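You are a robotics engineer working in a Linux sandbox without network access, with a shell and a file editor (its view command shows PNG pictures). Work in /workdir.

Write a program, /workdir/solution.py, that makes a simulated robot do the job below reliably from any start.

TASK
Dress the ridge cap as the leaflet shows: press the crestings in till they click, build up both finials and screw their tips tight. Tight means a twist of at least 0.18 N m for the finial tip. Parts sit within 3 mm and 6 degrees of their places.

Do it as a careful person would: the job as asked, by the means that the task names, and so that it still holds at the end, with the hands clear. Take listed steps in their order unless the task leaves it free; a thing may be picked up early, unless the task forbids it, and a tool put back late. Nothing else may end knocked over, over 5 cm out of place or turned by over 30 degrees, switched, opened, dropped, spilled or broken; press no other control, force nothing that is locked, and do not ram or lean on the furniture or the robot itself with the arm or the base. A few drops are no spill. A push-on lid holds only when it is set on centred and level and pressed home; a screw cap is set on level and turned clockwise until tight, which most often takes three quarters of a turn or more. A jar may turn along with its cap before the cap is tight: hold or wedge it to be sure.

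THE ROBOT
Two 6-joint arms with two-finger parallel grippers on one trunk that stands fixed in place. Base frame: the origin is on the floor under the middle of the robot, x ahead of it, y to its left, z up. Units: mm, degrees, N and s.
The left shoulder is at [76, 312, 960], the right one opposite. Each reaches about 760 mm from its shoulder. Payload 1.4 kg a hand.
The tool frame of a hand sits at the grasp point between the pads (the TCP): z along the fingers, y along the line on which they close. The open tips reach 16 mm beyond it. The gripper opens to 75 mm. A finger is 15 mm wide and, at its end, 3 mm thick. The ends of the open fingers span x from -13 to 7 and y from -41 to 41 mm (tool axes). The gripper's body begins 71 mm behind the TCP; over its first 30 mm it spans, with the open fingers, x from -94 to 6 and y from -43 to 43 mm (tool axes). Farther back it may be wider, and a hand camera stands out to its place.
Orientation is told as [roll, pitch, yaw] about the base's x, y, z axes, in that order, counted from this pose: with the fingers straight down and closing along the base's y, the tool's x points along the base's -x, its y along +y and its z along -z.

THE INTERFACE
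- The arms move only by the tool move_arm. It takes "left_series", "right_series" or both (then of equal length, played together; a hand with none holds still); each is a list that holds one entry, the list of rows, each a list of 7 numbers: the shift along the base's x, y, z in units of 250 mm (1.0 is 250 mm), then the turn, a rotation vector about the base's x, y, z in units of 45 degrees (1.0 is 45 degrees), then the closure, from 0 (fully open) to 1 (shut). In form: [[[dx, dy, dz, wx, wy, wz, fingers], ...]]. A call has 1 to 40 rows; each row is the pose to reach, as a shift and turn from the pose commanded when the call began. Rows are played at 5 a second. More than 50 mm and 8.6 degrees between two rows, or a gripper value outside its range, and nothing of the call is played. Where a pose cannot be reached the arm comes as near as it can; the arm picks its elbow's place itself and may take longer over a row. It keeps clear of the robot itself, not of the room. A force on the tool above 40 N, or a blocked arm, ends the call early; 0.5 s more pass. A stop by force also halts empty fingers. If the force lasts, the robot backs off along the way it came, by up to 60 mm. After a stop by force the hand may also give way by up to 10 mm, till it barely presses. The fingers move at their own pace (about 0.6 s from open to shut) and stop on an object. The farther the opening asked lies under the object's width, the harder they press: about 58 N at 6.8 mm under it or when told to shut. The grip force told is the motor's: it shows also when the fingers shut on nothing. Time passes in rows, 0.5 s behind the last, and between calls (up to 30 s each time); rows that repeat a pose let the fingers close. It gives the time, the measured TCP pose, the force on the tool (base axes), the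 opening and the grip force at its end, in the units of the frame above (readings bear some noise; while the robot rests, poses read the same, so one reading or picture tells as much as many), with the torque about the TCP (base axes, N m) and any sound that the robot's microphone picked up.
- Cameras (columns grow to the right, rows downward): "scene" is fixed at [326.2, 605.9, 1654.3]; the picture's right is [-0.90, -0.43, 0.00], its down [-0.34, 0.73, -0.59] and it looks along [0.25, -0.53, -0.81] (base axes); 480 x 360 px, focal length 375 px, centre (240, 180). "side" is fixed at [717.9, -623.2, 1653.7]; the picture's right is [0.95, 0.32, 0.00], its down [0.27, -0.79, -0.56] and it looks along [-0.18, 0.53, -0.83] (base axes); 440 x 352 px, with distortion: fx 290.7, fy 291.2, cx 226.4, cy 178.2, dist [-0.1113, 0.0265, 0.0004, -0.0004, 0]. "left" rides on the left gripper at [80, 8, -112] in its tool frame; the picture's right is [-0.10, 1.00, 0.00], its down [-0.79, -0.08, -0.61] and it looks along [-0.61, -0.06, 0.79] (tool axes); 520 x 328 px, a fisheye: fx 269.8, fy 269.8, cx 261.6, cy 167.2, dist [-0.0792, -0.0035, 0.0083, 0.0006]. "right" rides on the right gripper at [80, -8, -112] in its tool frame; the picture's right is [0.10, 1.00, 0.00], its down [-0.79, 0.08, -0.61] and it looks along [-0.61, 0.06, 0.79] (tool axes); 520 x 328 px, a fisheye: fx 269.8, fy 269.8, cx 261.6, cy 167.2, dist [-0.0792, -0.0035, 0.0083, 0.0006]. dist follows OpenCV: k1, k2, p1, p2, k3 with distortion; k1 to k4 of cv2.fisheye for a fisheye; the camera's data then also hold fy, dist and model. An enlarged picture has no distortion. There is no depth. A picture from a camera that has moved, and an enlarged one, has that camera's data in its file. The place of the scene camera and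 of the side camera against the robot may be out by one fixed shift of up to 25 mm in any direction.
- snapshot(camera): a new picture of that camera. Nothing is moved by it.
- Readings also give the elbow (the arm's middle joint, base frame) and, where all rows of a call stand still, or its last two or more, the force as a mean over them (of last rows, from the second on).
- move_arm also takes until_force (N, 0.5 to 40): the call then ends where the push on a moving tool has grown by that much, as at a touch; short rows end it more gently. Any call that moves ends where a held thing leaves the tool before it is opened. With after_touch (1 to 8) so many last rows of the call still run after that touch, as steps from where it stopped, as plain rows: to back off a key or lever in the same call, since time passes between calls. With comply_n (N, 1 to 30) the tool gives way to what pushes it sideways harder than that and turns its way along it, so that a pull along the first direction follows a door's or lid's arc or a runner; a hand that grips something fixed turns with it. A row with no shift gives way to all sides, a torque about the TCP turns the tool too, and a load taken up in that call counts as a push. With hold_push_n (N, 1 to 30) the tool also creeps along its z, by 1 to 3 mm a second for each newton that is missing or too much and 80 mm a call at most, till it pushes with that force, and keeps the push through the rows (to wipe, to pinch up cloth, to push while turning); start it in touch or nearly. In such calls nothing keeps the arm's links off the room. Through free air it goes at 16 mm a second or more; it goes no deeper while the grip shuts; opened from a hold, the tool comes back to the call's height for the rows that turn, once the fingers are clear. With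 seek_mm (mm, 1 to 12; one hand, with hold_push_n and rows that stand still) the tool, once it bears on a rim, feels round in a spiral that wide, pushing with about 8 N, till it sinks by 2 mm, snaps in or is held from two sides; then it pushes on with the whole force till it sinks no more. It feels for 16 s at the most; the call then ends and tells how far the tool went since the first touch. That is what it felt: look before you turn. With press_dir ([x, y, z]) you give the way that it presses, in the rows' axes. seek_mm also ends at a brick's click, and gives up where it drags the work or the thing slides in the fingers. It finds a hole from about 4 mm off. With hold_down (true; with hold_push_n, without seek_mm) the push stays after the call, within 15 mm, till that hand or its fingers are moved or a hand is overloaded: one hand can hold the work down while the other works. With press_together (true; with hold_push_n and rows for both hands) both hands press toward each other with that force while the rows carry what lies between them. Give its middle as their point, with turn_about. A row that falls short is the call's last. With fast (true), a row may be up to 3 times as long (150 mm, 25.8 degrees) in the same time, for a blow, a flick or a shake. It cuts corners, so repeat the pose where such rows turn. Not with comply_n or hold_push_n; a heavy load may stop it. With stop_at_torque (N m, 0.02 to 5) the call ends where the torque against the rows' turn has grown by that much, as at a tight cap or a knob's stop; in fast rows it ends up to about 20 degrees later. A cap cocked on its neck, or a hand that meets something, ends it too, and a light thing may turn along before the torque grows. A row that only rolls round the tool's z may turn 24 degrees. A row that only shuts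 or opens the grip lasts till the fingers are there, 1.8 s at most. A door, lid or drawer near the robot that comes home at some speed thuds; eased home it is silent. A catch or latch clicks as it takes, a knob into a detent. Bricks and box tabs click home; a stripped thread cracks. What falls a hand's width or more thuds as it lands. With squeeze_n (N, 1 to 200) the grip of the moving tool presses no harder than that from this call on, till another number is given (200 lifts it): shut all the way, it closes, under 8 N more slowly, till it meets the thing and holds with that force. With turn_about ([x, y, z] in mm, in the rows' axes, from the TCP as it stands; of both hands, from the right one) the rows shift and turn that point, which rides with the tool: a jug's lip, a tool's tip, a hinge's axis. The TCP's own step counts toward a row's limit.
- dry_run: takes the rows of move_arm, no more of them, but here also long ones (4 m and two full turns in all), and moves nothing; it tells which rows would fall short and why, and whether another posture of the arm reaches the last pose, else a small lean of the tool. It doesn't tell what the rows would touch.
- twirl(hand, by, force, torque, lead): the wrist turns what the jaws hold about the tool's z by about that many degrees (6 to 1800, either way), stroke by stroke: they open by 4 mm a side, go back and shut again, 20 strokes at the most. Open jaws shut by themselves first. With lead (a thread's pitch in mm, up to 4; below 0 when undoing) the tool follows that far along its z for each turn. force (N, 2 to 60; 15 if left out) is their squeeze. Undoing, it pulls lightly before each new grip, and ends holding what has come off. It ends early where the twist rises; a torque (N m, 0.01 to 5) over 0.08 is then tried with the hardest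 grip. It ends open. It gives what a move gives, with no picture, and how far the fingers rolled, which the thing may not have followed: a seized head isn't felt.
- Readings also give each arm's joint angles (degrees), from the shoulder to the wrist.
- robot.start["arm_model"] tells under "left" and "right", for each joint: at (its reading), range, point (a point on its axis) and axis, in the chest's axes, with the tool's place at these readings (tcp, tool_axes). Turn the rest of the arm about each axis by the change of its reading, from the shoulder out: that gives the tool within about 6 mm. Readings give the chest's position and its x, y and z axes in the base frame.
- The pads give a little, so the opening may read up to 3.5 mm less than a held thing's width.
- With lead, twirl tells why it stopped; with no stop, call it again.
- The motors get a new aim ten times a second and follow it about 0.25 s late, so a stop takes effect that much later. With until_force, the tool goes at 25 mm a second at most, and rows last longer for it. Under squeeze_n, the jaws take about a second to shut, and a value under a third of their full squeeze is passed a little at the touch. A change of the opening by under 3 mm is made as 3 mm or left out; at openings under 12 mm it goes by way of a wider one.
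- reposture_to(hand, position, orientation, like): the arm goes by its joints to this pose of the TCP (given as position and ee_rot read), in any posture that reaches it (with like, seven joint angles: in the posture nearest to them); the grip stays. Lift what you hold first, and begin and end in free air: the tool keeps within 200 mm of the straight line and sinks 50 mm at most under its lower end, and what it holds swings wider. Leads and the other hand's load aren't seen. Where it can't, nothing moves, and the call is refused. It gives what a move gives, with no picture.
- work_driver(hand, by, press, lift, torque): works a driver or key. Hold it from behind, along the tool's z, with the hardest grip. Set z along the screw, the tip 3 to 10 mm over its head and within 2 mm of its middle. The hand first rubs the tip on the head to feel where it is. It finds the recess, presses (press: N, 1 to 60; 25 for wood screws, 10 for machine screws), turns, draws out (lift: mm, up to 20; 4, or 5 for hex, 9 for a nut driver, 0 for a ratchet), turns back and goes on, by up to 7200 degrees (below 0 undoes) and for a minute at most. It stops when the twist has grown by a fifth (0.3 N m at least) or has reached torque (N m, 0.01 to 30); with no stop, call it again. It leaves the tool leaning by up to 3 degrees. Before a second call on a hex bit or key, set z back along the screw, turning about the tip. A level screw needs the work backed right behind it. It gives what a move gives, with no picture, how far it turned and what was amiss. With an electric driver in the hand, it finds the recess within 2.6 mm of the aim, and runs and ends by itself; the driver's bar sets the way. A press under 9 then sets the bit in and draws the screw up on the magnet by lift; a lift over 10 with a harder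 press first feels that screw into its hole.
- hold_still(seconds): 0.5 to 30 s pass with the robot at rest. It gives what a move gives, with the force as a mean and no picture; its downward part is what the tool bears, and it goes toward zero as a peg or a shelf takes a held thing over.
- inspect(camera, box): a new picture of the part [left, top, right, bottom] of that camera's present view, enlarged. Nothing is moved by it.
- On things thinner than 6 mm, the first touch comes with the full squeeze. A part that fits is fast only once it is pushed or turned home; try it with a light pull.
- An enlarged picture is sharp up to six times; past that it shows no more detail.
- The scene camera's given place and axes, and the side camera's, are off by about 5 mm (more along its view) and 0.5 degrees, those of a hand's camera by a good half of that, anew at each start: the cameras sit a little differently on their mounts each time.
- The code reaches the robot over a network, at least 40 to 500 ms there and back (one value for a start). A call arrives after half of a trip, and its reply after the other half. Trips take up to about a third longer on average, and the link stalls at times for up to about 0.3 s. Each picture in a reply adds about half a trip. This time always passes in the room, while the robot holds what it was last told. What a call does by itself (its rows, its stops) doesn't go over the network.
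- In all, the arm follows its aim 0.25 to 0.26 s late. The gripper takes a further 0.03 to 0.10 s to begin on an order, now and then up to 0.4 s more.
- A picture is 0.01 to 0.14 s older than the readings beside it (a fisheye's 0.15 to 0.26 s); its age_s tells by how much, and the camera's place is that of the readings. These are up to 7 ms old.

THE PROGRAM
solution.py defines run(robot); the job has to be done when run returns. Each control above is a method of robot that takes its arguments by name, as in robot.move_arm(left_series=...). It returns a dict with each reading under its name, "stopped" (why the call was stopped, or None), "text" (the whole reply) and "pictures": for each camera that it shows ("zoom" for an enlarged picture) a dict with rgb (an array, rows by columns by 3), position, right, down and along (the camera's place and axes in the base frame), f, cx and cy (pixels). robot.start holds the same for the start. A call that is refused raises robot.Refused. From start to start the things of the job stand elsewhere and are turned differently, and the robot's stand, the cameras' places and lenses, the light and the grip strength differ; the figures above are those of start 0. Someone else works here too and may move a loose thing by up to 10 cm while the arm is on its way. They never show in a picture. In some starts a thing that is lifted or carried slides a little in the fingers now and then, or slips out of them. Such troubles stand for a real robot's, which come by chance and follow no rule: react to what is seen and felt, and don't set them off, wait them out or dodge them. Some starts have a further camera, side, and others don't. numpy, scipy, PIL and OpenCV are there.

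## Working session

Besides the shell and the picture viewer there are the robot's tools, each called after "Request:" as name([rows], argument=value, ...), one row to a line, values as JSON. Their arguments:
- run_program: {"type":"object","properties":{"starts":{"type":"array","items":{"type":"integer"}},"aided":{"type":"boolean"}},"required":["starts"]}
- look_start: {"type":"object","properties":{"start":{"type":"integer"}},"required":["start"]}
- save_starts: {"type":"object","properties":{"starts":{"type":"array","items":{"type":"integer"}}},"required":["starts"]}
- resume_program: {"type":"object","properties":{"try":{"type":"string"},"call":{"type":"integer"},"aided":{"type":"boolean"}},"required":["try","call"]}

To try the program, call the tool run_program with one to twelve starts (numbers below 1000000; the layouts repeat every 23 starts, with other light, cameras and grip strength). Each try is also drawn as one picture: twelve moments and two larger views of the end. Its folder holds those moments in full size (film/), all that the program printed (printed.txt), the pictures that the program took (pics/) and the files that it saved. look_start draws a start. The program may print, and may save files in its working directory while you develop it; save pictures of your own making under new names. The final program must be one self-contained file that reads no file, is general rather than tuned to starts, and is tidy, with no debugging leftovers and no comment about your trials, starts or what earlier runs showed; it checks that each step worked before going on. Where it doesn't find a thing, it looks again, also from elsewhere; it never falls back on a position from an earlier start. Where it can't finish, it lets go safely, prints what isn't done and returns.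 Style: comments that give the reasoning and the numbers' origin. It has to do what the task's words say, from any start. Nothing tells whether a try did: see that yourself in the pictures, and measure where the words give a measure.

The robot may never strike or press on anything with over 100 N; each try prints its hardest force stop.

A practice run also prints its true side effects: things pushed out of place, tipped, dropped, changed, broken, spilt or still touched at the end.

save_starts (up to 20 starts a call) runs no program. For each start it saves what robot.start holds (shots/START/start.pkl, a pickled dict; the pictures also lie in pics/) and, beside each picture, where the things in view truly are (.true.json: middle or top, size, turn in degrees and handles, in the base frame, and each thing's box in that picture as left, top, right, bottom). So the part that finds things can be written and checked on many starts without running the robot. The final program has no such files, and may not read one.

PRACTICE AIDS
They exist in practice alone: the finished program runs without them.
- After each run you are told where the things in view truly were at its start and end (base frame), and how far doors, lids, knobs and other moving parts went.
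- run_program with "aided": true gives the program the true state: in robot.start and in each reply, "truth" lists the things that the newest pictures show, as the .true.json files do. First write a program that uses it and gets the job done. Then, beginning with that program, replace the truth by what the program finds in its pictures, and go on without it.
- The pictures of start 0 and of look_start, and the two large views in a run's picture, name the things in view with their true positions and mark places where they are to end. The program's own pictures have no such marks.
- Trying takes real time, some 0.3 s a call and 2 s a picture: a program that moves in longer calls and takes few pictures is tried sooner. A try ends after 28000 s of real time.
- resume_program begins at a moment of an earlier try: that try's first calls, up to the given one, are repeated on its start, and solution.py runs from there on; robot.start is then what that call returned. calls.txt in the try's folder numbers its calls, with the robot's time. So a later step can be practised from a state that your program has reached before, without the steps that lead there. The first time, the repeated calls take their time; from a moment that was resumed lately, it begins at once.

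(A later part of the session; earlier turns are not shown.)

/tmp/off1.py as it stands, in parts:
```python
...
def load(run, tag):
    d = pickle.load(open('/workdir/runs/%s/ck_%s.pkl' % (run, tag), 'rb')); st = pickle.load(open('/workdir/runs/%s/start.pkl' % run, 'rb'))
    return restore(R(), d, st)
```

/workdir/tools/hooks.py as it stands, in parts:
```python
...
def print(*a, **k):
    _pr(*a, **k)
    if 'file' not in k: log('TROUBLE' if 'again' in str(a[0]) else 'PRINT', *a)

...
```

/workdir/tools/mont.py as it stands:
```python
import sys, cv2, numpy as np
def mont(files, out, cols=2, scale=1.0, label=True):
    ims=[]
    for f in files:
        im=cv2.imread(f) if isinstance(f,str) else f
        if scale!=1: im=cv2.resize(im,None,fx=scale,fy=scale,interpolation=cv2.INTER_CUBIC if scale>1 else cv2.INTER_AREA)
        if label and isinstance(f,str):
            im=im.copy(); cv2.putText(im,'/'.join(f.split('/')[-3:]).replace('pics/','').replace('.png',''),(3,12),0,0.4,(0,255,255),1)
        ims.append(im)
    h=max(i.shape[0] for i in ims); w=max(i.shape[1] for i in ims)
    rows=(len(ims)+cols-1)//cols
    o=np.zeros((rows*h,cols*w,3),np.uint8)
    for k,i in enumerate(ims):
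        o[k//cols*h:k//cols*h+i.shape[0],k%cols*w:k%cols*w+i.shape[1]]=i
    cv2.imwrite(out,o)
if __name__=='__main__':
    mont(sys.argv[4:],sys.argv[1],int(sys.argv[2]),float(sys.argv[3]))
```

Request:
run_program(starts=[300,301,302,303,304,305,306,307,308,309,310,311])

```text
start 300: the program ran to its end; ended at 1990 s after 1456 calls; force stops 0; side effects: none; picture: runs/073_start300/film.png
truly, at the start (base frame, mm): end hood middle [737.0, 316.0, 767.0], turned 76.0 degrees; weather washer middle [450.0, 264.0, 744.0], turned 91.0 degrees; finial pedestal middle [573.0, 277.0, 758.0], turned 98.0 degrees; finial globe middle [581.0, 378.0, 762.0], turned 124.0 degrees; finial collar middle [500.0, 338.0, 746.0], turned 74.0 degrees; end hood middle [685.0, -429.0, 767.0], turned -64.0 degrees; weather washer middle [550.0, -428.0, 744.0], turned -87.0 degrees; finial pedestal middle [478.0, -451.0, 758.0], turned -119.0 degrees; finial globe middle [558.0, -327.0, 762.0], turned -85.0 degrees; finial collar middle [436.0, -308.0, 746.0], turned -92.0 degrees; lily cresting middle [548.0, 81.0, 793.0], turned -99.0 degrees; clover cresting middle [536.0, 10.0, 783.0], turned -99.0 degrees; ring cresting middle [559.0, 152.0, 774.0], turned -99.0 degrees; finial tip middle [612.0, 449.0, 779.0], turned -66.0 degrees; lily cresting middle [558.0, -231.0, 793.0], turned -70.0 degrees; clover cresting middle [509.0, -96.0, 783.0], turned -70.0 degrees
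truly, at the end (base frame, mm): end hood middle [671.0, 143.0, 775.0], turned 89.0 degrees; weather washer middle [671.0, 128.0, 806.0], turned 80.0 degrees; finial pedestal middle [671.0, 127.0, 828.0], turned 78.0 degrees; finial globe middle [670.0, 128.0, 868.0], turned 104.0 degrees; finial collar middle [670.0, 126.0, 896.0], turned -113.0 degrees; end hood middle [670.0, -243.0, 775.0], turned -90.0 degrees; weather washer middle [669.0, -228.0, 806.0], turned -88.0 degrees; finial pedestal middle [669.0, -228.0, 828.0], turned -89.0 degrees; finial globe middle [668.0, -229.0, 868.0], turned -55.0 degrees; finial collar middle [669.0, -229.0, 896.0], turned -52.0 degrees; lily cresting middle [670.0, -26.0, 825.0], turned -90.0 degrees; clover cresting middle [670.0, 24.0, 816.0], turned -90.0 degrees; ring cresting middle [670.0, 74.0, 806.0], turned -90.0 degrees; finial tip middle [670.0, 127.0, 941.0], turned -97.0 degrees; lily cresting middle [670.0, -76.0, 825.0], turned -90.0 degrees; clover cresting middle [670.0, -126.0, 816.0], turned -90.0 degrees
Trying again: the hood sticks on its rod.
Trying again: the hood sticks on its rod.
Trying again: the hood sticks on its rod.
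Trying again: the washer isn't where it was.
Trying again: the collar isn't in the hand.
The ridge cap is dressed and both tips are tight.

start 301: the program ran to its end; ended at 1350 s after 934 calls; force stops 0; side effects: none; picture: runs/073_start301/film.png
truly, at the start (base frame, mm): end hood middle [765.0, 297.0, 767.0], turned 54.0 degrees; weather washer middle [451.0, 246.0, 744.0], turned 113.0 degrees; finial pedestal middle [561.0, 126.0, 758.0], turned 119.0 degrees; finial globe middle [551.0, 353.0, 762.0], turned 84.0 degrees; finial collar middle [547.0, 289.0, 746.0], turned 82.0 degrees; end hood middle [749.0, -373.0, 767.0], turned -84.0 degrees; weather washer middle [611.0, -492.0, 744.0], turned -118.0 degrees; finial pedestal middle [504.0, -464.0, 758.0], turned -99.0 degrees; finial globe middle [552.0, -339.0, 762.0], turned -103.0 degrees; finial collar middle [459.0, -333.0, 746.0], turned -73.0 degrees; lily cresting middle [477.0, 85.0, 793.0], turned -87.0 degrees; clover cresting middle [480.0, 13.0, 783.0], turned -87.0 degrees; ring cresting middle [473.0, 157.0, 774.0], turned -87.0 degrees; finial tip middle [486.0, 364.0, 779.0], turned -66.0 degrees; lily cresting middle [494.0, -249.0, 793.0], turned -101.0 degrees; clover cresting middle [522.0, -108.0, 783.0], turned -101.0 degrees
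truly, at the end (base frame, mm): end hood middle [672.0, 143.0, 775.0], turned 90.0 degrees; weather washer middle [451.0, 246.0, 744.0], turned 113.0 degrees; finial pedestal middle [561.0, 126.0, 758.0], turned 119.0 degrees; finial globe middle [551.0, 353.0, 762.0], turned 84.0 degrees; finial collar middle [547.0, 289.0, 746.0], turned 82.0 degrees; end hood middle [668.0, -244.0, 775.0], turned -90.0 degrees; weather washer middle [611.0, -492.0, 744.0], turned -118.0 degrees; finial pedestal middle [504.0, -464.0, 758.0], turned -99.0 degrees; finial globe middle [552.0, -339.0, 762.0], turned -103.0 degrees; finial collar middle [459.0, -333.0, 746.0], turned -73.0 degrees; lily cresting middle [670.0, -25.0, 825.0], turned -90.0 degrees; clover cresting middle [670.0, 25.0, 816.0], turned -91.0 degrees; ring cresting middle [671.0, 75.0, 806.0], turned -90.0 degrees; finial tip middle [486.0, 364.0, 779.0], turned -66.0 degrees; lily cresting middle [670.0, -75.0, 825.0], turned -91.0 degrees; clover cresting middle [670.0, -125.0, 816.0], turned -91.0 degrees
Trying again: the hand doesn't come to rest at the washer.
Trying again: the hand doesn't come to rest at the washer.
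Trying again: the hand doesn't come to rest at the washer.
Trying again: the hand doesn't come to rest at the washer.
Trying again: the hand doesn't come to rest at the washer.
Stopped: the hand doesn't come to rest at the washer. Not fitted: washer, washer, pedestal, pedestal, globe, globe, collar, collar, tip, tip.

start 302: the program ran to its end; ended at 1715 s after 1273 calls; force stops 0; side effects: none; picture: runs/073_start302/film.png
truly, at the start (base frame, mm): end hood middle [737.0, 342.0, 767.0], turned 80.0 degrees; weather washer middle [461.0, 220.0, 744.0], turned 59.0 degrees; finial pedestal middle [554.0, 237.0, 758.0], turned 75.0 degrees; finial globe middle [553.0, 310.0, 762.0], turned 92.0 degrees; finial collar middle [476.0, 289.0, 746.0], turned 75.0 degrees; end hood middle [741.0, -367.0, 767.0], turned -87.0 degrees; weather washer middle [545.0, -469.0, 744.0], turned -85.0 degrees; finial pedestal middle [462.0, -432.0, 758.0], turned -73.0 degrees; finial globe middle [562.0, -301.0, 762.0], turned -99.0 degrees; finial collar middle [549.0, -373.0, 746.0], turned -101.0 degrees; lily cresting middle [495.0, 66.0, 793.0], turned -108.0 degrees; clover cresting middle [472.0, -2.0, 783.0], turned -108.0 degrees; ring cresting middle [517.0, 134.0, 774.0], turned -108.0 degrees; finial tip middle [565.0, 456.0, 779.0], turned -96.0 degrees; lily cresting middle [479.0, -242.0, 793.0], turned -96.0 degrees; clover cresting middle [493.0, -99.0, 783.0], turned -96.0 degrees
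truly, at the end (base frame, mm): end hood middle [671.0, 143.0, 775.0], turned 89.0 degrees; weather washer middle [671.0, 128.0, 806.0], turned 69.0 degrees; finial pedestal middle [671.0, 128.0, 828.0], turned 64.0 degrees; finial globe middle [670.0, 128.0, 868.0], turned 73.0 degrees; finial collar middle [670.0, 127.0, 896.0], turned 94.0 degrees; end hood middle [670.0, -243.0, 775.0], turned -90.0 degrees; weather washer middle [669.0, -228.0, 806.0], turned -45.0 degrees; finial pedestal middle [669.0, -228.0, 828.0], turned -45.0 degrees; finial globe middle [668.0, -229.0, 868.0], turned -87.0 degrees; finial collar middle [669.0, -228.0, 896.0], turned -65.0 degrees; lily cresting middle [670.0, -26.0, 825.0], turned -91.0 degrees; clover cresting middle [670.0, 24.0, 816.0], turned -90.0 degrees; ring cresting middle [670.0, 74.0, 806.0], turned -90.0 degrees; finial tip middle [671.0, 127.0, 941.0], turned -141.0 degrees; lily cresting middle [670.0, -76.0, 825.0], turned -91.0 degrees; clover cresting middle [670.0, -126.0, 816.0], turned -90.0 degrees
The ridge cap is dressed and both tips are tight.

start 303: the program ran to its end; ended at 2386 s after 1490 calls; force stops 0; side effects: none; picture: runs/073_start303/film.png
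truly, at the start (base frame, mm): end hood middle [792.0, 262.0, 767.0], turned 76.0 degrees; weather washer middle [474.0, 231.0, 744.0], turned 71.0 degrees; finial pedestal middle [576.0, 282.0, 758.0], turned 81.0 degrees; finial globe middle [639.0, 364.0, 762.0], turned 103.0 degrees; finial collar middle [459.0, 306.0, 746.0], turned 58.0 degrees; end hood middle [811.0, -459.0, 767.0], turned -58.0 degrees; weather washer middle [555.0, -495.0, 744.0], turned -68.0 degrees; finial pedestal middle [460.0, -403.0, 758.0], turned -82.0 degrees; finial globe middle [635.0, -377.0, 762.0], turned -66.0 degrees; finial collar middle [509.0, -331.0, 746.0], turned -54.0 degrees; lily cresting middle [479.0, 89.0, 793.0], turned -70.0 degrees; clover cresting middle [504.0, 22.0, 783.0], turned -70.0 degrees; ring cresting middle [455.0, 157.0, 774.0], turned -70.0 degrees; finial tip middle [560.0, 399.0, 779.0], turned -99.0 degrees; lily cresting middle [504.0, -229.0, 793.0], turned -80.0 degrees; clover cresting middle [478.0, -87.0, 783.0], turned -80.0 degrees
truly, at the end (base frame, mm): end hood middle [668.0, 143.0, 775.0], turned 90.0 degrees; weather washer middle [669.0, 127.0, 806.0], turned 90.0 degrees; finial pedestal middle [669.0, 127.0, 828.0], turned 49.0 degrees; finial globe middle [668.0, 128.0, 868.0], turned 75.0 degrees; finial collar middle [669.0, 127.0, 896.0], turned 62.0 degrees; end hood middle [671.0, -244.0, 775.0], turned -88.0 degrees; weather washer middle [670.0, -229.0, 806.0], turned -39.0 degrees; finial pedestal middle [669.0, -228.0, 828.0], turned -61.0 degrees; finial globe middle [670.0, -228.0, 868.0], turned -30.0 degrees; finial collar middle [670.0, -229.0, 896.0], turned -21.0 degrees; lily cresting middle [670.0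, -26.0, 825.0], turned -90.0 degrees; clover cresting middle [670.0, 24.0, 816.0], turned -89.0 degrees; ring cresting middle [669.0, 74.0, 806.0], turned -89.0 degrees; finial tip middle [669.0, 127.0, 941.0], turned -134.0 degrees; lily cresting middle [670.0, -76.0, 825.0], turned -90.0 degrees; clover cresting middle [670.0, -126.0, 816.0], turned -90.0 degrees
Trying again: the hood isn't where it was.
The ridge cap is dressed and both tips are tight.

start 304: the program ran to its end; ended at 1694 s after 1239 calls; force stops 0; side effects: none; picture: runs/073_start304/film.png
truly, at the start (base frame, mm): end hood middle [683.0, 263.0, 767.0], turned 93.0 degrees; weather washer middle [479.0, 234.0, 744.0], turned 87.0 degrees; finial pedestal middle [559.0, 288.0, 758.0], turned 71.0 degrees; finial globe middle [584.0, 368.0, 762.0], turned 89.0 degrees; finial collar middle [449.0, 294.0, 746.0], turned 90.0 degrees; end hood middle [695.0, -418.0, 767.0], turned -95.0 degrees; weather washer middle [453.0, -474.0, 744.0], turned -98.0 degrees; finial pedestal middle [503.0, -408.0, 758.0], turned -110.0 degrees; finial globe middle [553.0, -320.0, 762.0], turned -89.0 degrees; finial collar middle [445.0, -329.0, 746.0], turned -96.0 degrees; lily cresting middle [515.0, 79.0, 793.0], turned -109.0 degrees; clover cresting middle [492.0, 10.0, 783.0], turned -109.0 degrees; ring cresting middle [539.0, 147.0, 774.0], turned -109.0 degrees; finial tip middle [437.0, 400.0, 779.0], turned -92.0 degrees; lily cresting middle [457.0, -245.0, 793.0], turned -92.0 degrees; clover cresting middle [461.0, -101.0, 783.0], turned -92.0 degrees
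truly, at the end (base frame, mm): end hood middle [669.0, 143.0, 775.0], turned 90.0 degrees; weather washer middle [670.0, 128.0, 806.0], turned 89.0 degrees; finial pedestal middle [670.0, 127.0, 828.0], turned 50.0 degrees; finial globe middle [669.0, 128.0, 868.0], turned 71.0 degrees; finial collar middle [669.0, 127.0, 896.0], turned -156.0 degrees; end hood middle [671.0, -244.0, 775.0], turned -89.0 degrees; weather washer middle [670.0, -228.0, 806.0], turned -61.0 degrees; finial pedestal middle [671.0, -229.0, 828.0], turned -89.0 degrees; finial globe middle [670.0, -229.0, 868.0], turned -50.0 degrees; finial collar middle [670.0, -229.0, 896.0], turned -62.0 degrees; lily cresting middle [670.0, -26.0, 825.0], turned -91.0 degrees; clover cresting middle [670.0, 24.0, 816.0], turned -90.0 degrees; ring cresting middle [670.0, 74.0, 806.0], turned -90.0 degrees; finial tip middle [670.0, 127.0, 941.0], turned -132.0 degrees; lily cresting middle [670.0, -76.0, 825.0], turned -89.0 degrees; clover cresting middle [670.0, -126.0, 816.0], turned -91.0 degrees
The ridge cap is dressed and both tips are tight.

start 305: the program ran to its end; ended at 5786 s after 3421 calls; force stops 0; side effects: none; picture: runs/073_start305/film.png
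truly, at the start (base frame, mm): end hood middle [773.0, 342.0, 767.0], turned 60.0 degrees; weather washer middle [604.0, 322.0, 744.0], turned 106.0 degrees; finial pedestal middle [591.0, 224.0, 758.0], turned 90.0 degrees; finial globe middle [627.0, 390.0, 762.0], turned 97.0 degrees; finial collar middle [486.0, 279.0, 746.0], turned 87.0 degrees; end hood middle [745.0, -371.0, 767.0], turned -98.0 degrees; weather washer middle [621.0, -406.0, 744.0], turned -112.0 degrees; finial pedestal middle [480.0, -432.0, 758.0], turned -61.0 degrees; finial globe middle [552.0, -291.0, 762.0], turned -75.0 degrees; finial collar middle [558.0, -360.0, 746.0], turned -68.0 degrees; lily cresting middle [510.0, 83.0, 793.0], turned -82.0 degrees; clover cresting middle [520.0, 12.0, 783.0], turned -82.0 degrees; ring cresting middle [501.0, 155.0, 774.0], turned -82.0 degrees; finial tip middle [548.0, 445.0, 779.0], turned -114.0 degrees; lily cresting middle [466.0, -219.0, 793.0], turned -85.0 degrees; clover cresting middle [453.0, -75.0, 783.0], turned -85.0 degrees
truly, at the end (base frame, mm): end hood middle [670.0, 144.0, 775.0], turned 89.0 degrees; weather washer middle [670.0, 128.0, 806.0], turned 97.0 degrees; finial pedestal middle [669.0, 127.0, 828.0], turned 81.0 degrees; finial globe middle [669.0, 128.0, 868.0], turned 56.0 degrees; finial collar middle [669.0, 128.0, 896.0], turned 78.0 degrees; end hood middle [670.0, -244.0, 775.0], turned -90.0 degrees; weather washer middle [669.0, -229.0, 806.0], turned -73.0 degrees; finial pedestal middle [670.0, -229.0, 828.0], turned -30.0 degrees; finial globe middle [670.0, -228.0, 868.0], turned -65.0 degrees; finial collar middle [669.0, -228.0, 896.0], turned -61.0 degrees; lily cresting middle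 [670.0, -25.0, 825.0], turned -90.0 degrees; clover cresting middle [670.0, 25.0, 816.0], turned -90.0 degrees; ring cresting middle [669.0, 75.0, 806.0], turned -90.0 degrees; finial tip middle [584.0, 52.0, 750.0], turned 160.0 degrees; lily cresting middle [670.0, -75.0, 825.0], turned -90.0 degrees; clover cresting middle [670.0, -125.0, 816.0], turned -90.0 degrees
Trying again: the hood isn't where it was.
Trying again: the tip isn't on its rod.
Trying again: the tip can't be reached.
Trying again: the tip can't be reached.
Trying again: the tip can't be reached.
Trying again: the tip can't be reached.
Stopped: the tip can't be reached. Not fitted: tip, tip.

start 306: the program ran to its end; ended at 4393 s after 3320 calls; force stops 0; side effects: none; picture: runs/073_start306/film.png
truly, at the start (base frame, mm): end hood middle [758.0, 357.0, 767.0], turned 107.0 degrees; weather washer middle [477.0, 251.0, 744.0], turned 68.0 degrees; finial pedestal middle [564.0, 263.0, 758.0], turned 67.0 degrees; finial globe middle [640.0, 278.0, 762.0], turned 74.0 degrees; finial collar middle [501.0, 348.0, 746.0], turned 66.0 degrees; end hood middle [681.0, -483.0, 767.0], turned -98.0 degrees; weather washer middle [537.0, -438.0, 744.0], turned -95.0 degrees; finial pedestal middle [468.0, -448.0, 758.0], turned -91.0 degrees; finial globe middle [630.0, -383.0, 762.0], turned -87.0 degrees; finial collar middle [578.0, -253.0, 746.0], turned -90.0 degrees; lily cresting middle [471.0, 70.0, 793.0], turned -80.0 degrees; clover cresting middle [483.0, -1.0, 783.0], turned -80.0 degrees; ring cresting middle [459.0, 141.0, 774.0], turned -80.0 degrees; finial tip middle [603.0, 425.0, 779.0], turned -103.0 degrees; lily cresting middle [512.0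, -233.0, 793.0], turned -93.0 degrees; clover cresting middle [520.0, -89.0, 783.0], turned -93.0 degrees
truly, at the end (base frame, mm): end hood middle [669.0, 143.0, 775.0], turned 90.0 degrees; weather washer middle [669.0, 128.0, 806.0], turned 74.0 degrees; finial pedestal middle [670.0, 127.0, 828.0], turned 48.0 degrees; finial globe middle [669.0, 128.0, 868.0], turned 54.0 degrees; finial collar middle [670.0, 127.0, 896.0], turned 47.0 degrees; end hood middle [669.0, -244.0, 775.0], turned -90.0 degrees; weather washer middle [669.0, -229.0, 806.0], turned -63.0 degrees; finial pedestal middle [669.0, -229.0, 828.0], turned -51.0 degrees; finial globe middle [670.0, -228.0, 868.0], turned -87.0 degrees; finial collar middle [670.0, -228.0, 896.0], turned -88.0 degrees; lily cresting middle [670.0, -25.0, 825.0], turned -90.0 degrees; clover cresting middle [670.0, 25.0, 816.0], turned -90.0 degrees; ring cresting middle [670.0, 75.0, 806.0], turned -89.0 degrees; finial tip middle [544.0, 127.0, 750.0], turned -96.0 degrees; lily cresting middle [670.0, -75.0, 825.0], turned -90.0 degrees; clover cresting middle [670.0, -125.0, 816.0], turned -90.0 degrees
Trying again: the pedestal isn't where it was.
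Trying again: the tip isn't on its rod.
Trying again: the tip can't be reached.
Trying again: the tip can't be reached.
Trying again: the tip can't be reached.
Trying again: the tip can't be reached.
Stopped: the tip can't be reached. Not fitted: tip, tip.

start 307: the program ran to its end; ended at 2230 s after 1538 calls; force stops 0; side effects: none; picture: runs/073_start307/film.png
truly, at the start (base frame, mm): end hood middle [779.0, 318.0, 767.0], turned 105.0 degrees; weather washer middle [572.0, 230.0, 744.0], turned 119.0 degrees; finial pedestal middle [663.0, 269.0, 758.0], turned 98.0 degrees; finial globe middle [568.0, 382.0, 762.0], turned 112.0 degrees; finial collar middle [473.0, 279.0, 746.0], turned 108.0 degrees; end hood middle [753.0, -444.0, 767.0], turned -86.0 degrees; weather washer middle [561.0, -408.0, 744.0], turned -124.0 degrees; finial pedestal middle [471.0, -407.0, 758.0], turned -86.0 degrees; finial globe middle [539.0, -312.0, 762.0], turned -112.0 degrees; finial collar middle [460.0, -335.0, 746.0], turned -70.0 degrees; lily cresting middle [516.0, 82.0, 793.0], turned -113.0 degrees; clover cresting middle [488.0, 15.0, 783.0], turned -113.0 degrees; ring cresting middle [544.0, 148.0, 774.0], turned -113.0 degrees; finial tip middle [544.0, 303.0, 779.0], turned -125.0 degrees; lily cresting middle [463.0, -192.0, 793.0], turned -123.0 degrees; clover cresting middle [540.0, -70.0, 783.0], turned -123.0 degrees
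truly, at the end (base frame, mm): end hood middle [670.0, 143.0, 775.0], turned 90.0 degrees; weather washer middle [671.0, 128.0, 806.0], turned 117.0 degrees; finial pedestal middle [671.0, 128.0, 828.0], turned 67.0 degrees; finial globe middle [671.0, 128.0, 868.0], turned 91.0 degrees; finial collar middle [671.0, 128.0, 896.0], turned 101.0 degrees; end hood middle [669.0, -243.0, 775.0], turned -90.0 degrees; weather washer middle [669.0, -228.0, 806.0], turned -94.0 degrees; finial pedestal middle [669.0, -228.0, 828.0], turned -146.0 degrees; finial globe middle [668.0, -228.0, 868.0], turned -101.0 degrees; finial collar middle [668.0, -229.0, 896.0], turned -69.0 degrees; lily cresting middle [670.0, -26.0, 825.0], turned -90.0 degrees; clover cresting middle [670.0, 24.0, 816.0], turned -90.0 degrees; ring cresting middle [670.0, 74.0, 806.0], turned -89.0 degrees; finial tip middle [670.0, 127.0, 941.0], turned -153.0 degrees; lily cresting middle [670.0, -76.0, 825.0], turned -91.0 degrees; clover cresting middle [670.0, -126.0, 816.0], turned -91.0 degrees
Trying again: the hood isn't in the hand.
Trying again: the hood isn't in the hand.
Trying again: the pedestal isn't in the hand.
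The ridge cap is dressed and both tips are tight.

start 308: the program ran to its end; ended at 2037 s after 1295 calls; force stops 0; side effects: none; picture: runs/073_start308/film.png
truly, at the start (base frame, mm): end hood middle [718.0, 359.0, 767.0], turned 87.0 degrees; weather washer middle [468.0, 210.0, 744.0], turned 58.0 degrees; finial pedestal middle [551.0, 127.0, 758.0], turned 101.0 degrees; finial globe middle [570.0, 368.0, 762.0], turned 111.0 degrees; finial collar middle [527.0, 241.0, 746.0], turned 83.0 degrees; end hood middle [799.0, -425.0, 767.0], turned -110.0 degrees; weather washer middle [618.0, -515.0, 744.0], turned -121.0 degrees; finial pedestal middle [459.0, -445.0, 758.0], turned -93.0 degrees; finial globe middle [558.0, -332.0, 762.0], turned -123.0 degrees; finial collar middle [585.0, -400.0, 746.0], turned -86.0 degrees; lily cresting middle [474.0, 64.0, 793.0], turned -94.0 degrees; clover cresting middle [470.0, -8.0, 783.0], turned -94.0 degrees; ring cresting middle [479.0, 136.0, 774.0], turned -94.0 degrees; finial tip middle [458.0, 376.0, 779.0], turned -88.0 degrees; lily cresting middle [471.0, -228.0, 793.0], turned -115.0 degrees; clover cresting middle [533.0, -98.0, 783.0], turned -115.0 degrees
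truly, at the end (base frame, mm): end hood middle [671.0, 143.0, 775.0], turned 90.0 degrees; weather washer middle [671.0, 127.0, 806.0], turned 66.0 degrees; finial pedestal middle [671.0, 128.0, 828.0], turned 99.0 degrees; finial globe middle [670.0, 128.0, 868.0], turned 86.0 degrees; finial collar middle [670.0, 126.0, 896.0], turned -170.0 degrees; end hood middle [672.0, -243.0, 775.0], turned -89.0 degrees; weather washer middle [671.0, -228.0, 806.0], turned -110.0 degrees; finial pedestal middle [671.0, -229.0, 828.0], turned -59.0 degrees; finial globe middle [670.0, -229.0, 868.0], turned -107.0 degrees; finial collar middle [670.0, -229.0, 896.0], turned -61.0 degrees; lily cresting middle [670.0, -26.0, 825.0], turned -90.0 degrees; clover cresting middle [670.0, 24.0, 816.0], turned -90.0 degrees; ring cresting middle [670.0, 74.0, 806.0], turned -89.0 degrees; finial tip middle [670.0, 127.0, 941.0], turned -125.0 degrees; lily cresting middle [670.0, -76.0, 825.0], turned -90.0 degrees; clover cresting middle [670.0, -126.0, 816.0], turned -90.0 degrees
The ridge cap is dressed and both tips are tight.

start 309: the program ran to its end; ended at 2107 s after 1432 calls; force stops 0; side effects: none; picture: runs/073_start309/film.png
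truly, at the start (base frame, mm): end hood middle [691.0, 341.0, 767.0], turned 102.0 degrees; weather washer middle [561.0, 283.0, 744.0], turned 85.0 degrees; finial pedestal middle [549.0, 197.0, 758.0], turned 94.0 degrees; finial globe middle [701.0, 249.0, 762.0], turned 94.0 degrees; finial collar middle [574.0, 345.0, 746.0], turned 93.0 degrees; end hood middle [676.0, -413.0, 767.0], turned -119.0 degrees; weather washer middle [589.0, -522.0, 744.0], turned -114.0 degrees; finial pedestal middle [455.0, -407.0, 758.0], turned -67.0 degrees; finial globe middle [531.0, -325.0, 762.0], turned -101.0 degrees; finial collar middle [450.0, -263.0, 746.0], turned -72.0 degrees; lily cresting middle [458.0, 60.0, 793.0], turned -93.0 degrees; clover cresting middle [454.0, -12.0, 783.0], turned -93.0 degrees; ring cresting middle [463.0, 132.0, 774.0], turned -93.0 degrees; finial tip middle [445.0, 396.0, 779.0], turned -127.0 degrees; lily cresting middle [543.0, -247.0, 793.0], turned -86.0 degrees; clover cresting middle [533.0, -104.0, 783.0], turned -86.0 degrees
truly, at the end (base frame, mm): end hood middle [670.0, 143.0, 775.0], turned 90.0 degrees; weather washer middle [670.0, 127.0, 806.0], turned 73.0 degrees; finial pedestal middle [671.0, 128.0, 828.0], turned 83.0 degrees; finial globe middle [669.0, 127.0, 868.0], turned 99.0 degrees; finial collar middle [670.0, 127.0, 896.0], turned 120.0 degrees; end hood middle [670.0, -244.0, 775.0], turned -90.0 degrees; weather washer middle [670.0, -229.0, 806.0], turned -75.0 degrees; finial pedestal middle [670.0, -228.0, 828.0], turned -37.0 degrees; finial globe middle [669.0, -229.0, 868.0], turned -68.0 degrees; finial collar middle [668.0, -229.0, 896.0], turned 95.0 degrees; lily cresting middle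 [670.0, -26.0, 825.0], turned -91.0 degrees; clover cresting middle [670.0, 24.0, 816.0], turned -90.0 degrees; ring cresting middle [670.0, 74.0, 806.0], turned -90.0 degrees; finial tip middle [671.0, 127.0, 941.0], turned -167.0 degrees; lily cresting middle [670.0, -76.0, 825.0], turned -89.0 degrees; clover cresting middle [670.0, -126.0, 816.0], turned -90.0 degrees
Trying again: the lily isn't in the hand.
Trying again: the hood isn't in the hand.
The ridge cap is dressed and both tips are tight.

start 310: the program ran to its end; ended at 1718 s after 1253 calls; force stops 0; side effects: none; picture: runs/073_start310/film.png
truly, at the start (base frame, mm): end hood middle [764.0, 357.0, 767.0], turned 88.0 degrees; weather washer middle [494.0, 244.0, 744.0], turned 117.0 degrees; finial pedestal middle [629.0, 275.0, 758.0], turned 68.0 degrees; finial globe middle [630.0, 381.0, 762.0], turned 77.0 degrees; finial collar middle [529.0, 359.0, 746.0], turned 112.0 degrees; end hood middle [696.0, -440.0, 767.0], turned -104.0 degrees; weather washer middle [588.0, -407.0, 744.0], turned -129.0 degrees; finial pedestal middle [491.0, -464.0, 758.0], turned -105.0 degrees; finial globe middle [660.0, -345.0, 762.0], turned -91.0 degrees; finial collar middle [543.0, -327.0, 746.0], turned -123.0 degrees; lily cresting middle [480.0, 78.0, 793.0], turned -98.0 degrees; clover cresting middle [470.0, 7.0, 783.0], turned -98.0 degrees; ring cresting middle [490.0, 149.0, 774.0], turned -98.0 degrees; finial tip middle [536.0, 302.0, 779.0], turned -69.0 degrees; lily cresting middle [514.0, -231.0, 793.0], turned -70.0 degrees; clover cresting middle [464.0, -95.0, 783.0], turned -70.0 degrees
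truly, at the end (base frame, mm): end hood middle [671.0, 142.0, 775.0], turned 89.0 degrees; weather washer middle [670.0, 128.0, 806.0], turned 115.0 degrees; finial pedestal middle [669.0, 127.0, 828.0], turned 19.0 degrees; finial globe middle [670.0, 128.0, 868.0], turned 73.0 degrees; finial collar middle [670.0, 127.0, 896.0], turned 133.0 degrees; end hood middle [670.0, -243.0, 775.0], turned -90.0 degrees; weather washer middle [670.0, -228.0, 806.0], turned 171.0 degrees; finial pedestal middle [670.0, -228.0, 828.0], turned -74.0 degrees; finial globe middle [670.0, -229.0, 868.0], turned -72.0 degrees; finial collar middle [669.0, -229.0, 896.0], turned -132.0 degrees; lily cresting middle [670.0, -26.0, 825.0], turned -91.0 degrees; clover cresting middle [670.0, 24.0, 816.0], turned -90.0 degrees; ring cresting middle [670.0, 74.0, 806.0], turned -90.0 degrees; finial tip middle [670.0, 127.0, 941.0], turned -95.0 degrees; lily cresting middle [670.0, -76.0, 825.0], turned -90.0 degrees; clover cresting middle [670.0, -126.0, 816.0], turned -90.0 degrees
The ridge cap is dressed and both tips are tight.

start 311: the program ran to its end; ended at 1728 s after 1277 calls; force stops 0; side effects: none; picture: runs/073_start311/film.png
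truly, at the start (base frame, mm): end hood middle [682.0, 291.0, 767.0], turned 89.0 degrees; weather washer middle [466.0, 197.0, 744.0], turned 77.0 degrees; finial pedestal middle [559.0, 241.0, 758.0], turned 72.0 degrees; finial globe middle [547.0, 347.0, 762.0], turned 102.0 degrees; finial collar middle [442.0, 280.0, 746.0], turned 104.0 degrees; end hood middle [676.0, -398.0, 767.0], turned -71.0 degrees; weather washer middle [539.0, -508.0, 744.0], turned -115.0 degrees; finial pedestal middle [501.0, -418.0, 758.0], turned -120.0 degrees; finial globe middle [557.0, -340.0, 762.0], turned -96.0 degrees; finial collar middle [546.0, -223.0, 746.0], turned -100.0 degrees; lily cresting middle [538.0, 90.0, 793.0], turned -89.0 degrees; clover cresting middle [540.0, 18.0, 783.0], turned -89.0 degrees; ring cresting middle [537.0, 162.0, 774.0], turned -89.0 degrees; finial tip middle [444.0, 402.0, 779.0], turned -60.0 degrees; lily cresting middle [457.0, -225.0, 793.0], turned -91.0 degrees; clover cresting middle [460.0, -81.0, 783.0], turned -91.0 degrees
truly, at the end (base frame, mm): end hood middle [671.0, 143.0, 775.0], turned 90.0 degrees; weather washer middle [671.0, 128.0, 806.0], turned 90.0 degrees; finial pedestal middle [671.0, 127.0, 828.0], turned 50.0 degrees; finial globe middle [671.0, 128.0, 868.0], turned 60.0 degrees; finial collar middle [670.0, 127.0, 896.0], turned 108.0 degrees; end hood middle [670.0, -243.0, 775.0], turned -90.0 degrees; weather washer middle [669.0, -228.0, 806.0], turned -66.0 degrees; finial pedestal middle [670.0, -229.0, 828.0], turned -93.0 degrees; finial globe middle [669.0, -229.0, 868.0], turned -64.0 degrees; finial collar middle [669.0, -229.0, 896.0], turned -64.0 degrees; lily cresting middle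 [670.0, -26.0, 825.0], turned -91.0 degrees; clover cresting middle [670.0, 24.0, 816.0], turned -89.0 degrees; ring cresting middle [670.0, 74.0, 806.0], turned -90.0 degrees; finial tip middle [670.0, 127.0, 941.0], turned -97.0 degrees; lily cresting middle [670.0, -76.0, 825.0], turned -91.0 degrees; clover cresting middle [670.0, -126.0, 816.0], turned -90.0 degrees
Trying again: the hood isn't where it was.
The ridge cap is dressed and both tips are tight.
```

```bash
cd /workdir; ls runs/073_start305 runs/073_start305/film; ls runs/073_start305/pics | wc -l; ls runs/073_start305/pics | sed -n '1,10p'; grep -v "move_arm$\|snapshot$\|inspect$" runs/073_start305/calls.txt | head -40; echo; grep -v "move_arm$\|snapshot$\|inspect$" runs/073_start306/calls.txt | head -40
```

```text
runs/073_start305:
calls.txt
film
film.png
pics
printed.txt
solution.py

runs/073_start305/film:
00_0s.png
01_109s.png
02_279s.png
03_534s.png
04_901s.png
05_1377s.png
06_2086s.png
07_2702s.png
08_3325s.png
09_3882s.png
10_4773s.png
11_5786s.png
2304
000_left.json
000_left.png
000_right.json
000_right.png
000_scene.json
000_scene.png
000_side.json
000_side.png
004_left.json
004_left.png
1 0.9 s reposture_to
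36 55.3 s reposture_to
292 434.7 s reposture_to
301 451.3 s reposture_to
405 624.7 s reposture_to
477 745.7 s reposture_to
1012 1607.4 s reposture_to
1036 1645.2 s reposture_to
1490 2432.6 s reposture_to
1500 2456.8 s reposture_to
1974 3291.5 s reposture_to
1996 3327.7 s reposture_to
2449 4112.8 s reposture_to
2459 4137.5 s reposture_to
2950 4978.8 s reposture_to
2974 5016.9 s reposture_to

1 0.8 s reposture_to
31 36.9 s reposture_to
160 177.0 s reposture_to
174 194.8 s reposture_to
247 263.0 s reposture_to
261 281.0 s reposture_to
397 440.1 s reposture_to
406 456.6 s reposture_to
672 788.2 s reposture_to
736 874.4 s reposture_to
971 1157.6 s reposture_to
994 1185.7 s reposture_to
1432 1789.5 s reposture_to
1442 1811.9 s reposture_to
1911 2459.3 s reposture_to
1933 2486.8 s reposture_to
2370 3090.4 s reposture_to
2380 3112.9 s reposture_to
2856 3771.4 s reposture_to
2878 3798.8 s reposture_to
```

View /workdir/runs/073_start305/film.png

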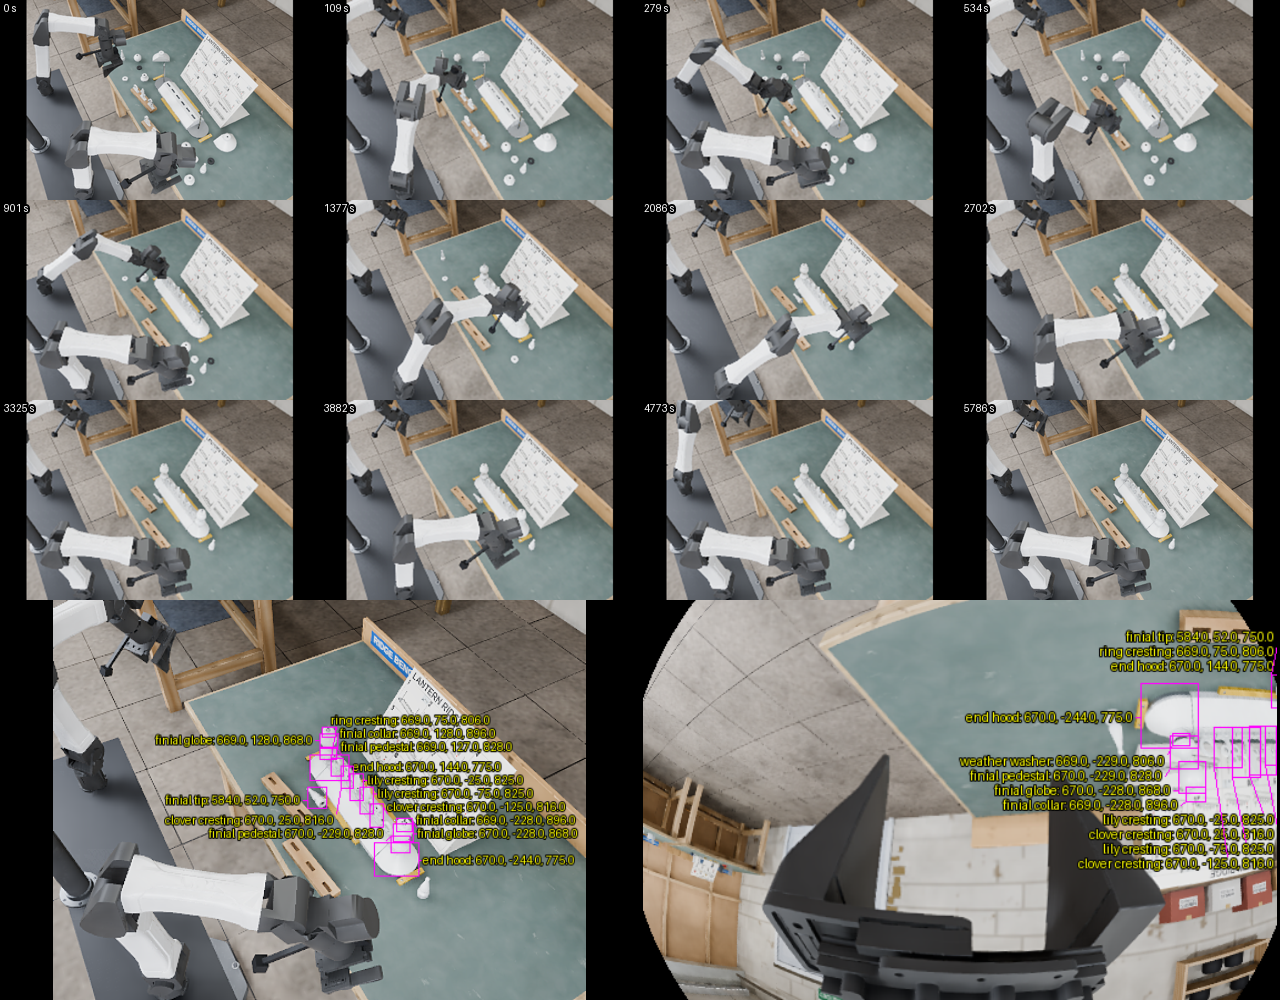

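```bash
cd /workdir && cat > tools/trk.py <<'E'
import sys, json, glob, os, re
import numpy as np
run, a, b = sys.argv[1], int(sys.argv[2]), int(sys.argv[3])
T = {int(l.split()[0]): l.split()[1:] for l in open(f'runs/{run}/calls.txt') if l.split()[0].isdigit()}
out=[]
for n in range(a, b + 1):
    fs = glob.glob(f'runs/{run}/pics/{n:03d}_*.json')
    if fs:
        d = json.load(open(fs[0])); nm = os.path.basename(fs[0])[:-5]
        out.append(f"{nm}" + ("" if 'zoom' in nm else str([int(round(v)) for v in d['position']])))
    elif n in T: out.append(T[n][2][0])
print(' '.join(out))
E
awk '$2>1440 && $2<1460' runs/073_start305/calls.txt | head -2; python3 tools/trk.py 073_start305 920 1012; cat runs/073_start305/pics/004_left.json | head -c 600
```

```text
906 1441.4 s move_arm
907 1442.7 s move_arm
920_right[528, -253, 976] 921_zoom s i m m m m s 929_right[487, -258, 951] 930_zoom m m m s i 936_left[345, 284, 800] 937_zoom m m 940_left[343, 284, 777] 941_zoom m m 944_left[345, 283, 777] 945_zoom m m m m 950_left[348, 284, 817] 951_zoom m m m m 956_left[528, 160, 981] 957_zoom s i 960_left[529, 159, 954] 961_zoom m m 964_left[529, 159, 954] 965_zoom i m m s i m m 973_left[486, 168, 963] 974_zoom i m m m m s 981_right[417, -341, 810] 982_zoom m m 985_right[416, -344, 789] 986_zoom i m m s 991_right[414, -344, 789] 992_zoom m m m m 997_right[418, -344, 827] 998_zoom m m m m 1003_right[525, -230, 991] 1004_zoom m m 1007_right[526, -229, 963] 1008_zoom m m m r
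{"position": [356.0, 158.0, 1081.9], "right": [0.0892, 0.9955, 0.0318], "down": [0.4993, -0.0722, 0.8634], "along": [0.8618, -0.0611, -0.5035], "f": 269.8, "cx": 261.6, "cy": 167.2, "fy": 269.8, "dist": [-0.0792, -0.0035, 0.0083, 0.0006], "model": "fisheye", "age_s": 0.217}
```

```bash
cd /workdir && python3 tools/trk.py 073_start305 1005 1100; python3 tools/trk.py 073_start306 930 1010
```

```text
m m 1007_right[526, -229, 963] 1008_zoom m m m r 1013_right[525, -230, 966] 1014_zoom m m s i i m 1021_right[483, -233, 982] 1022_zoom s i m m m s 1029_left[413, 404, 864] 1030_zoom m s 1033_left[412, 404, 781] 1034_zoom m r m 1038_left[413, 403, 780] 1039_zoom s i m m 1044_left[416, 405, 817] 1045_zoom i m m m 1050_left[530, 159, 985] 1051_zoom m m 1054_left[530, 159, 954] 1055_zoom m m m m m 1061_left[531, 159, 962] 1062_zoom m m m s m m m m 1071_left[557, 47, 894] 1072_zoom i m m m s m m m m 1082_left[360, 160, 1082] 1083_zoom 1084_zoom m m s 1088_left[287, 166, 1081] 1089_zoom m m m 1093_left[282, 409, 1084] s i m 1097_left[412, 412, 1064] 1098_zoom m m
m m s 933_left[486, 166, 974] 934_zoom m m m s i 940_right[438, -260, 808] 941_zoom m m 944_right[438, -260, 790] 945_zoom s i m 949_right[437, -259, 787] 950_zoom m s i m 955_right[439, -258, 825] 956_zoom i m m m m 962_right[529, -234, 990] 963_zoom m m 966_right[526, -235, 964] 967_zoom i m 970_right[526, -235, 964] 971_zoom m m m s i m m 979_right[482, -237, 972] 980_zoom i m m m s 986_left[458, 409, 869] 987_zoom m m 990_left[459, 410, 785] 991_zoom m m r m 996_left[461, 411, 784] 997_zoom s i m m m s 1004_left[464, 412, 823] 1005_zoom m m s m m
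```

```bash
cd /workdir && P=runs/073_start305/pics; python3 tools/mont.py /tmp/a.png 4 0.6 $P/1034_zoom.png $P/1039_zoom.png $P/1045_zoom.png $P/1051_zoom.png $P/1055_zoom.png $P/1062_zoom.png $P/1061_left.png $P/1072_zoom.png; ls $P | sed -n '/^106[0-9]/p;/^107[0-9]/p' | grep png | tr '\n' ' '; sed -n '1056,1072p' runs/073_start305/calls.txt | tr '\n' ';'; python3 tools/trk.py 073_start306 1004 1050
```

```text
1061_left.png 1062_zoom.png 1071_left.png 1072_zoom.png 1056 1678.7 s move_arm;1057 1680.0 s move_arm;1058 1683.5 s move_arm;1059 1684.8 s move_arm;1060 1686.1 s move_arm;1061 1686.5 s snapshot;1062 1687.6 s inspect;1063 1692.0 s move_arm;1064 1693.3 s move_arm;1065 1694.6 s move_arm;1066 1695.0 s snapshot;1067 1697.9 s move_arm;1068 1699.2 s move_arm;1069 1702.6 s move_arm;1070 1704.0 s move_arm;1071 1705.3 s move_arm;1072 1705.7 s snapshot;1004_left[464, 412, 823] 1005_zoom m m s m m 1011_left[528, 159, 976] 1012_zoom m m 1015_left[528, 158, 960] 1016_zoom m s i m m m s m m 1026_left[550, 46, 909] 1027_zoom m s m m m s 1034_left[363, 157, 1083] 1035_zoom m m m 1039_left[293, 163, 1083] 1040_zoom m m s 1044_left[287, 413, 1084] 1045_zoom i m m 1049_left[419, 413, 1065] 1050_zoom
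```

View /tmp/a.png

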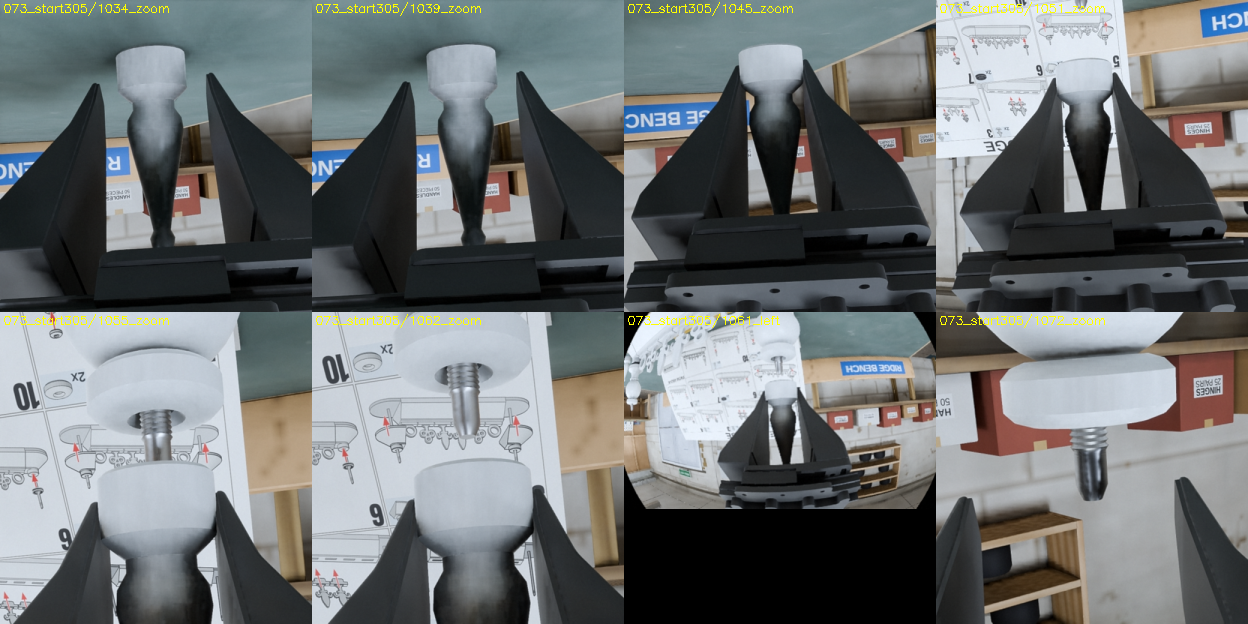

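```bash
cd /workdir && cat > tools/trk.py <<'E'
# usage: trk.py run t_from t_to : calls with their pictures, for unaided runs
import sys, json, glob, os, re
run, a, b = sys.argv[1], float(sys.argv[2]), float(sys.argv[3])
calls = [l.split() for l in open(f'runs/{run}/calls.txt') if l.split()[0].isdigit()]
pics = sorted((f for f in glob.glob(f'runs/{run}/pics/*.json') if not os.path.basename(f).startswith('000_')), key=lambda f: int(os.path.basename(f).split('_')[0]))
k = 0; out = []; last = 0
for c in calls:
    t = float(c[1]); pic = None
    if c[3] in ('snapshot', 'inspect'):
        pic = pics[k] if k < len(pics) else None; k += 1
    if a <= t <= b:
        if pic:
            d = json.load(open(pic)); nm = os.path.basename(pic)[:-5]
            out.append(f"\n#{c[0]} {t} {nm}{d['position']}" if c[3] == 'snapshot' else nm)
        else: out.append(f"{c[3][0]}{t - last:.1f}")
    last = t
print(' '.join(out)); print(k, len(pics))
E
python3 tools/trk.py 073_start305 1590 1680; python3 tools/trk.py 073_start306 1150 1225
```

```text
m1.3 m1.3 m1.4 m1.6 m3.9 m1.3 
#1007 1600.6 1071_left[557.2, 47.4, 893.5] 1072_zoom m1.6 m1.7 m1.5 r1.2 m1.4 m3.5 m1.3 m1.3 
#1017 1615.4 1082_left[360.0, 160.4, 1082.2] 1083_zoom 1084_zoom m2.8 m1.3 m1.3 
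#1023 1623.7 1088_left[286.8, 166.4, 1081.2] 1089_zoom m4.2 m1.3 m1.3 
#1028 1632.0 1093_left[281.5, 408.8, 1084.3] m3.0 m1.3 m1.3 
#1032 1638.0 1097_left[411.7, 412.4, 1063.6] 1098_zoom m3.7 m1.4 r1.1 m4.1 m1.4 m1.3 
#1040 1652.3 1105_right[360.2, -147.0, 1079.0] 1106_zoom m2.8 m1.4 m1.3 
#1045 1659.4 1110_right[285.9, -158.7, 1082.5] 1111_zoom m4.2 m1.3 m1.4 
#1050 1667.8 1115_right[286.1, -408.9, 1086.2] m3.0 m1.4 m1.3 
#1054 1674.0 1119_right[420.3, -404.9, 1063.6] 1120_zoom m3.7 m1.3
1148 1148
m3.4 m1.0 
#967 1154.0 1026_left[549.6, 45.6, 909.3] 1027_zoom m1.3 m1.2 r0.8 m3.3 m1.0 m1.0 
#975 1163.0 1034_left[362.9, 156.8, 1082.9] 1035_zoom m2.5 m1.0 m1.0 
#980 1168.2 1039_left[292.8, 163.2, 1082.7] 1040_zoom m3.7 m1.0 m0.9 
#985 1174.5 1044_left[287.1, 413.3, 1083.5] 1045_zoom m2.8 m1.0 m1.0 
#990 1180.0 1049_left[419.1, 413.3, 1065.1] 1050_zoom m3.3 m1.0 r0.8 m3.8 m1.0 m1.0 
#998 1191.6 1057_right[365.0, -151.8, 1079.9] 1058_zoom m2.4 m1.0 m1.0 
#1003 1196.8 1063_right[288.7, -161.5, 1082.3] 1064_zoom m3.6 m1.0 m1.0 
#1008 1203.1 1068_right[289.0, -409.0, 1081.7] m2.5 m1.0 m1.0 
#1012 1207.7 1072_right[417.6, -409.6, 1060.4] m3.1 m1.0 m3.0 m1.0 m1.1 
#1018 1216.9 1078_left[404.7, 360.7, 1078.6] 1079_zoom m4.2 m1.0 m0.9 
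#1023 1223.8 1083_left[382.9, 453.7, 1063.0]
1057 1057
```

```bash
cd /workdir && python3 tools/trk.py 073_start305 1545 1601; python3 tools/trk.py 073_start306 1120 1155;  P=runs/073_start306/pics; python3 tools/mont.py /tmp/a.png 4 0.6 $P/997_zoom.png $P/1005_zoom.png $P/1012_zoom.png $P/1016_zoom.png  $P/1015_left.png $P/1026_left.png $P/1027_zoom.png
```

```text
m1.3 
#969 1546.1 1033_left[411.6, 403.6, 781.3] 1034_zoom m1.7 m1.3 m1.4 
#974 1551.6 1038_left[412.9, 402.7, 780.5] 1039_zoom m1.6 m1.5 m2.3 m1.4 
#980 1559.5 1044_left[416.5, 405.0, 816.9] 1045_zoom m3.6 m3.9 m1.3 m1.3 
#986 1570.9 1050_left[529.5, 159.2, 984.6] 1051_zoom m2.4 m1.3 
#990 1575.9 1054_left[530.4, 158.9, 953.9] 1055_zoom m1.6 m1.3 m1.4 m1.3 m1.3 
#997 1584.2 1061_left[530.6, 158.6, 962.2] 1062_zoom m2.8 m1.5 m1.3 m1.3 m1.4 m1.6 m3.9 m1.3 
#1007 1600.6 1071_left[557.2, 47.4, 893.5]
1148 1148
m1.0 
#938 1121.0 996_left[460.9, 411.2, 783.5] 997_zoom m1.2 m1.0 m1.0 m1.2 m2.0 m1.0 
#946 1128.7 1004_left[463.5, 412.2, 823.4] 1005_zoom m3.2 m3.5 m0.9 m1.0 
#952 1137.7 1011_left[527.9, 158.6, 976.1] 1012_zoom m1.3 m1.0 
#956 1140.6 1015_left[528.1, 157.8, 960.5] 1016_zoom m1.9 m1.0 m1.0 m1.2 m1.0 m0.9 m1.3 m3.4 m1.0 
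#967 1154.0 1026_left[549.6, 45.6, 909.3] 1027_zoom
1057 1057
```

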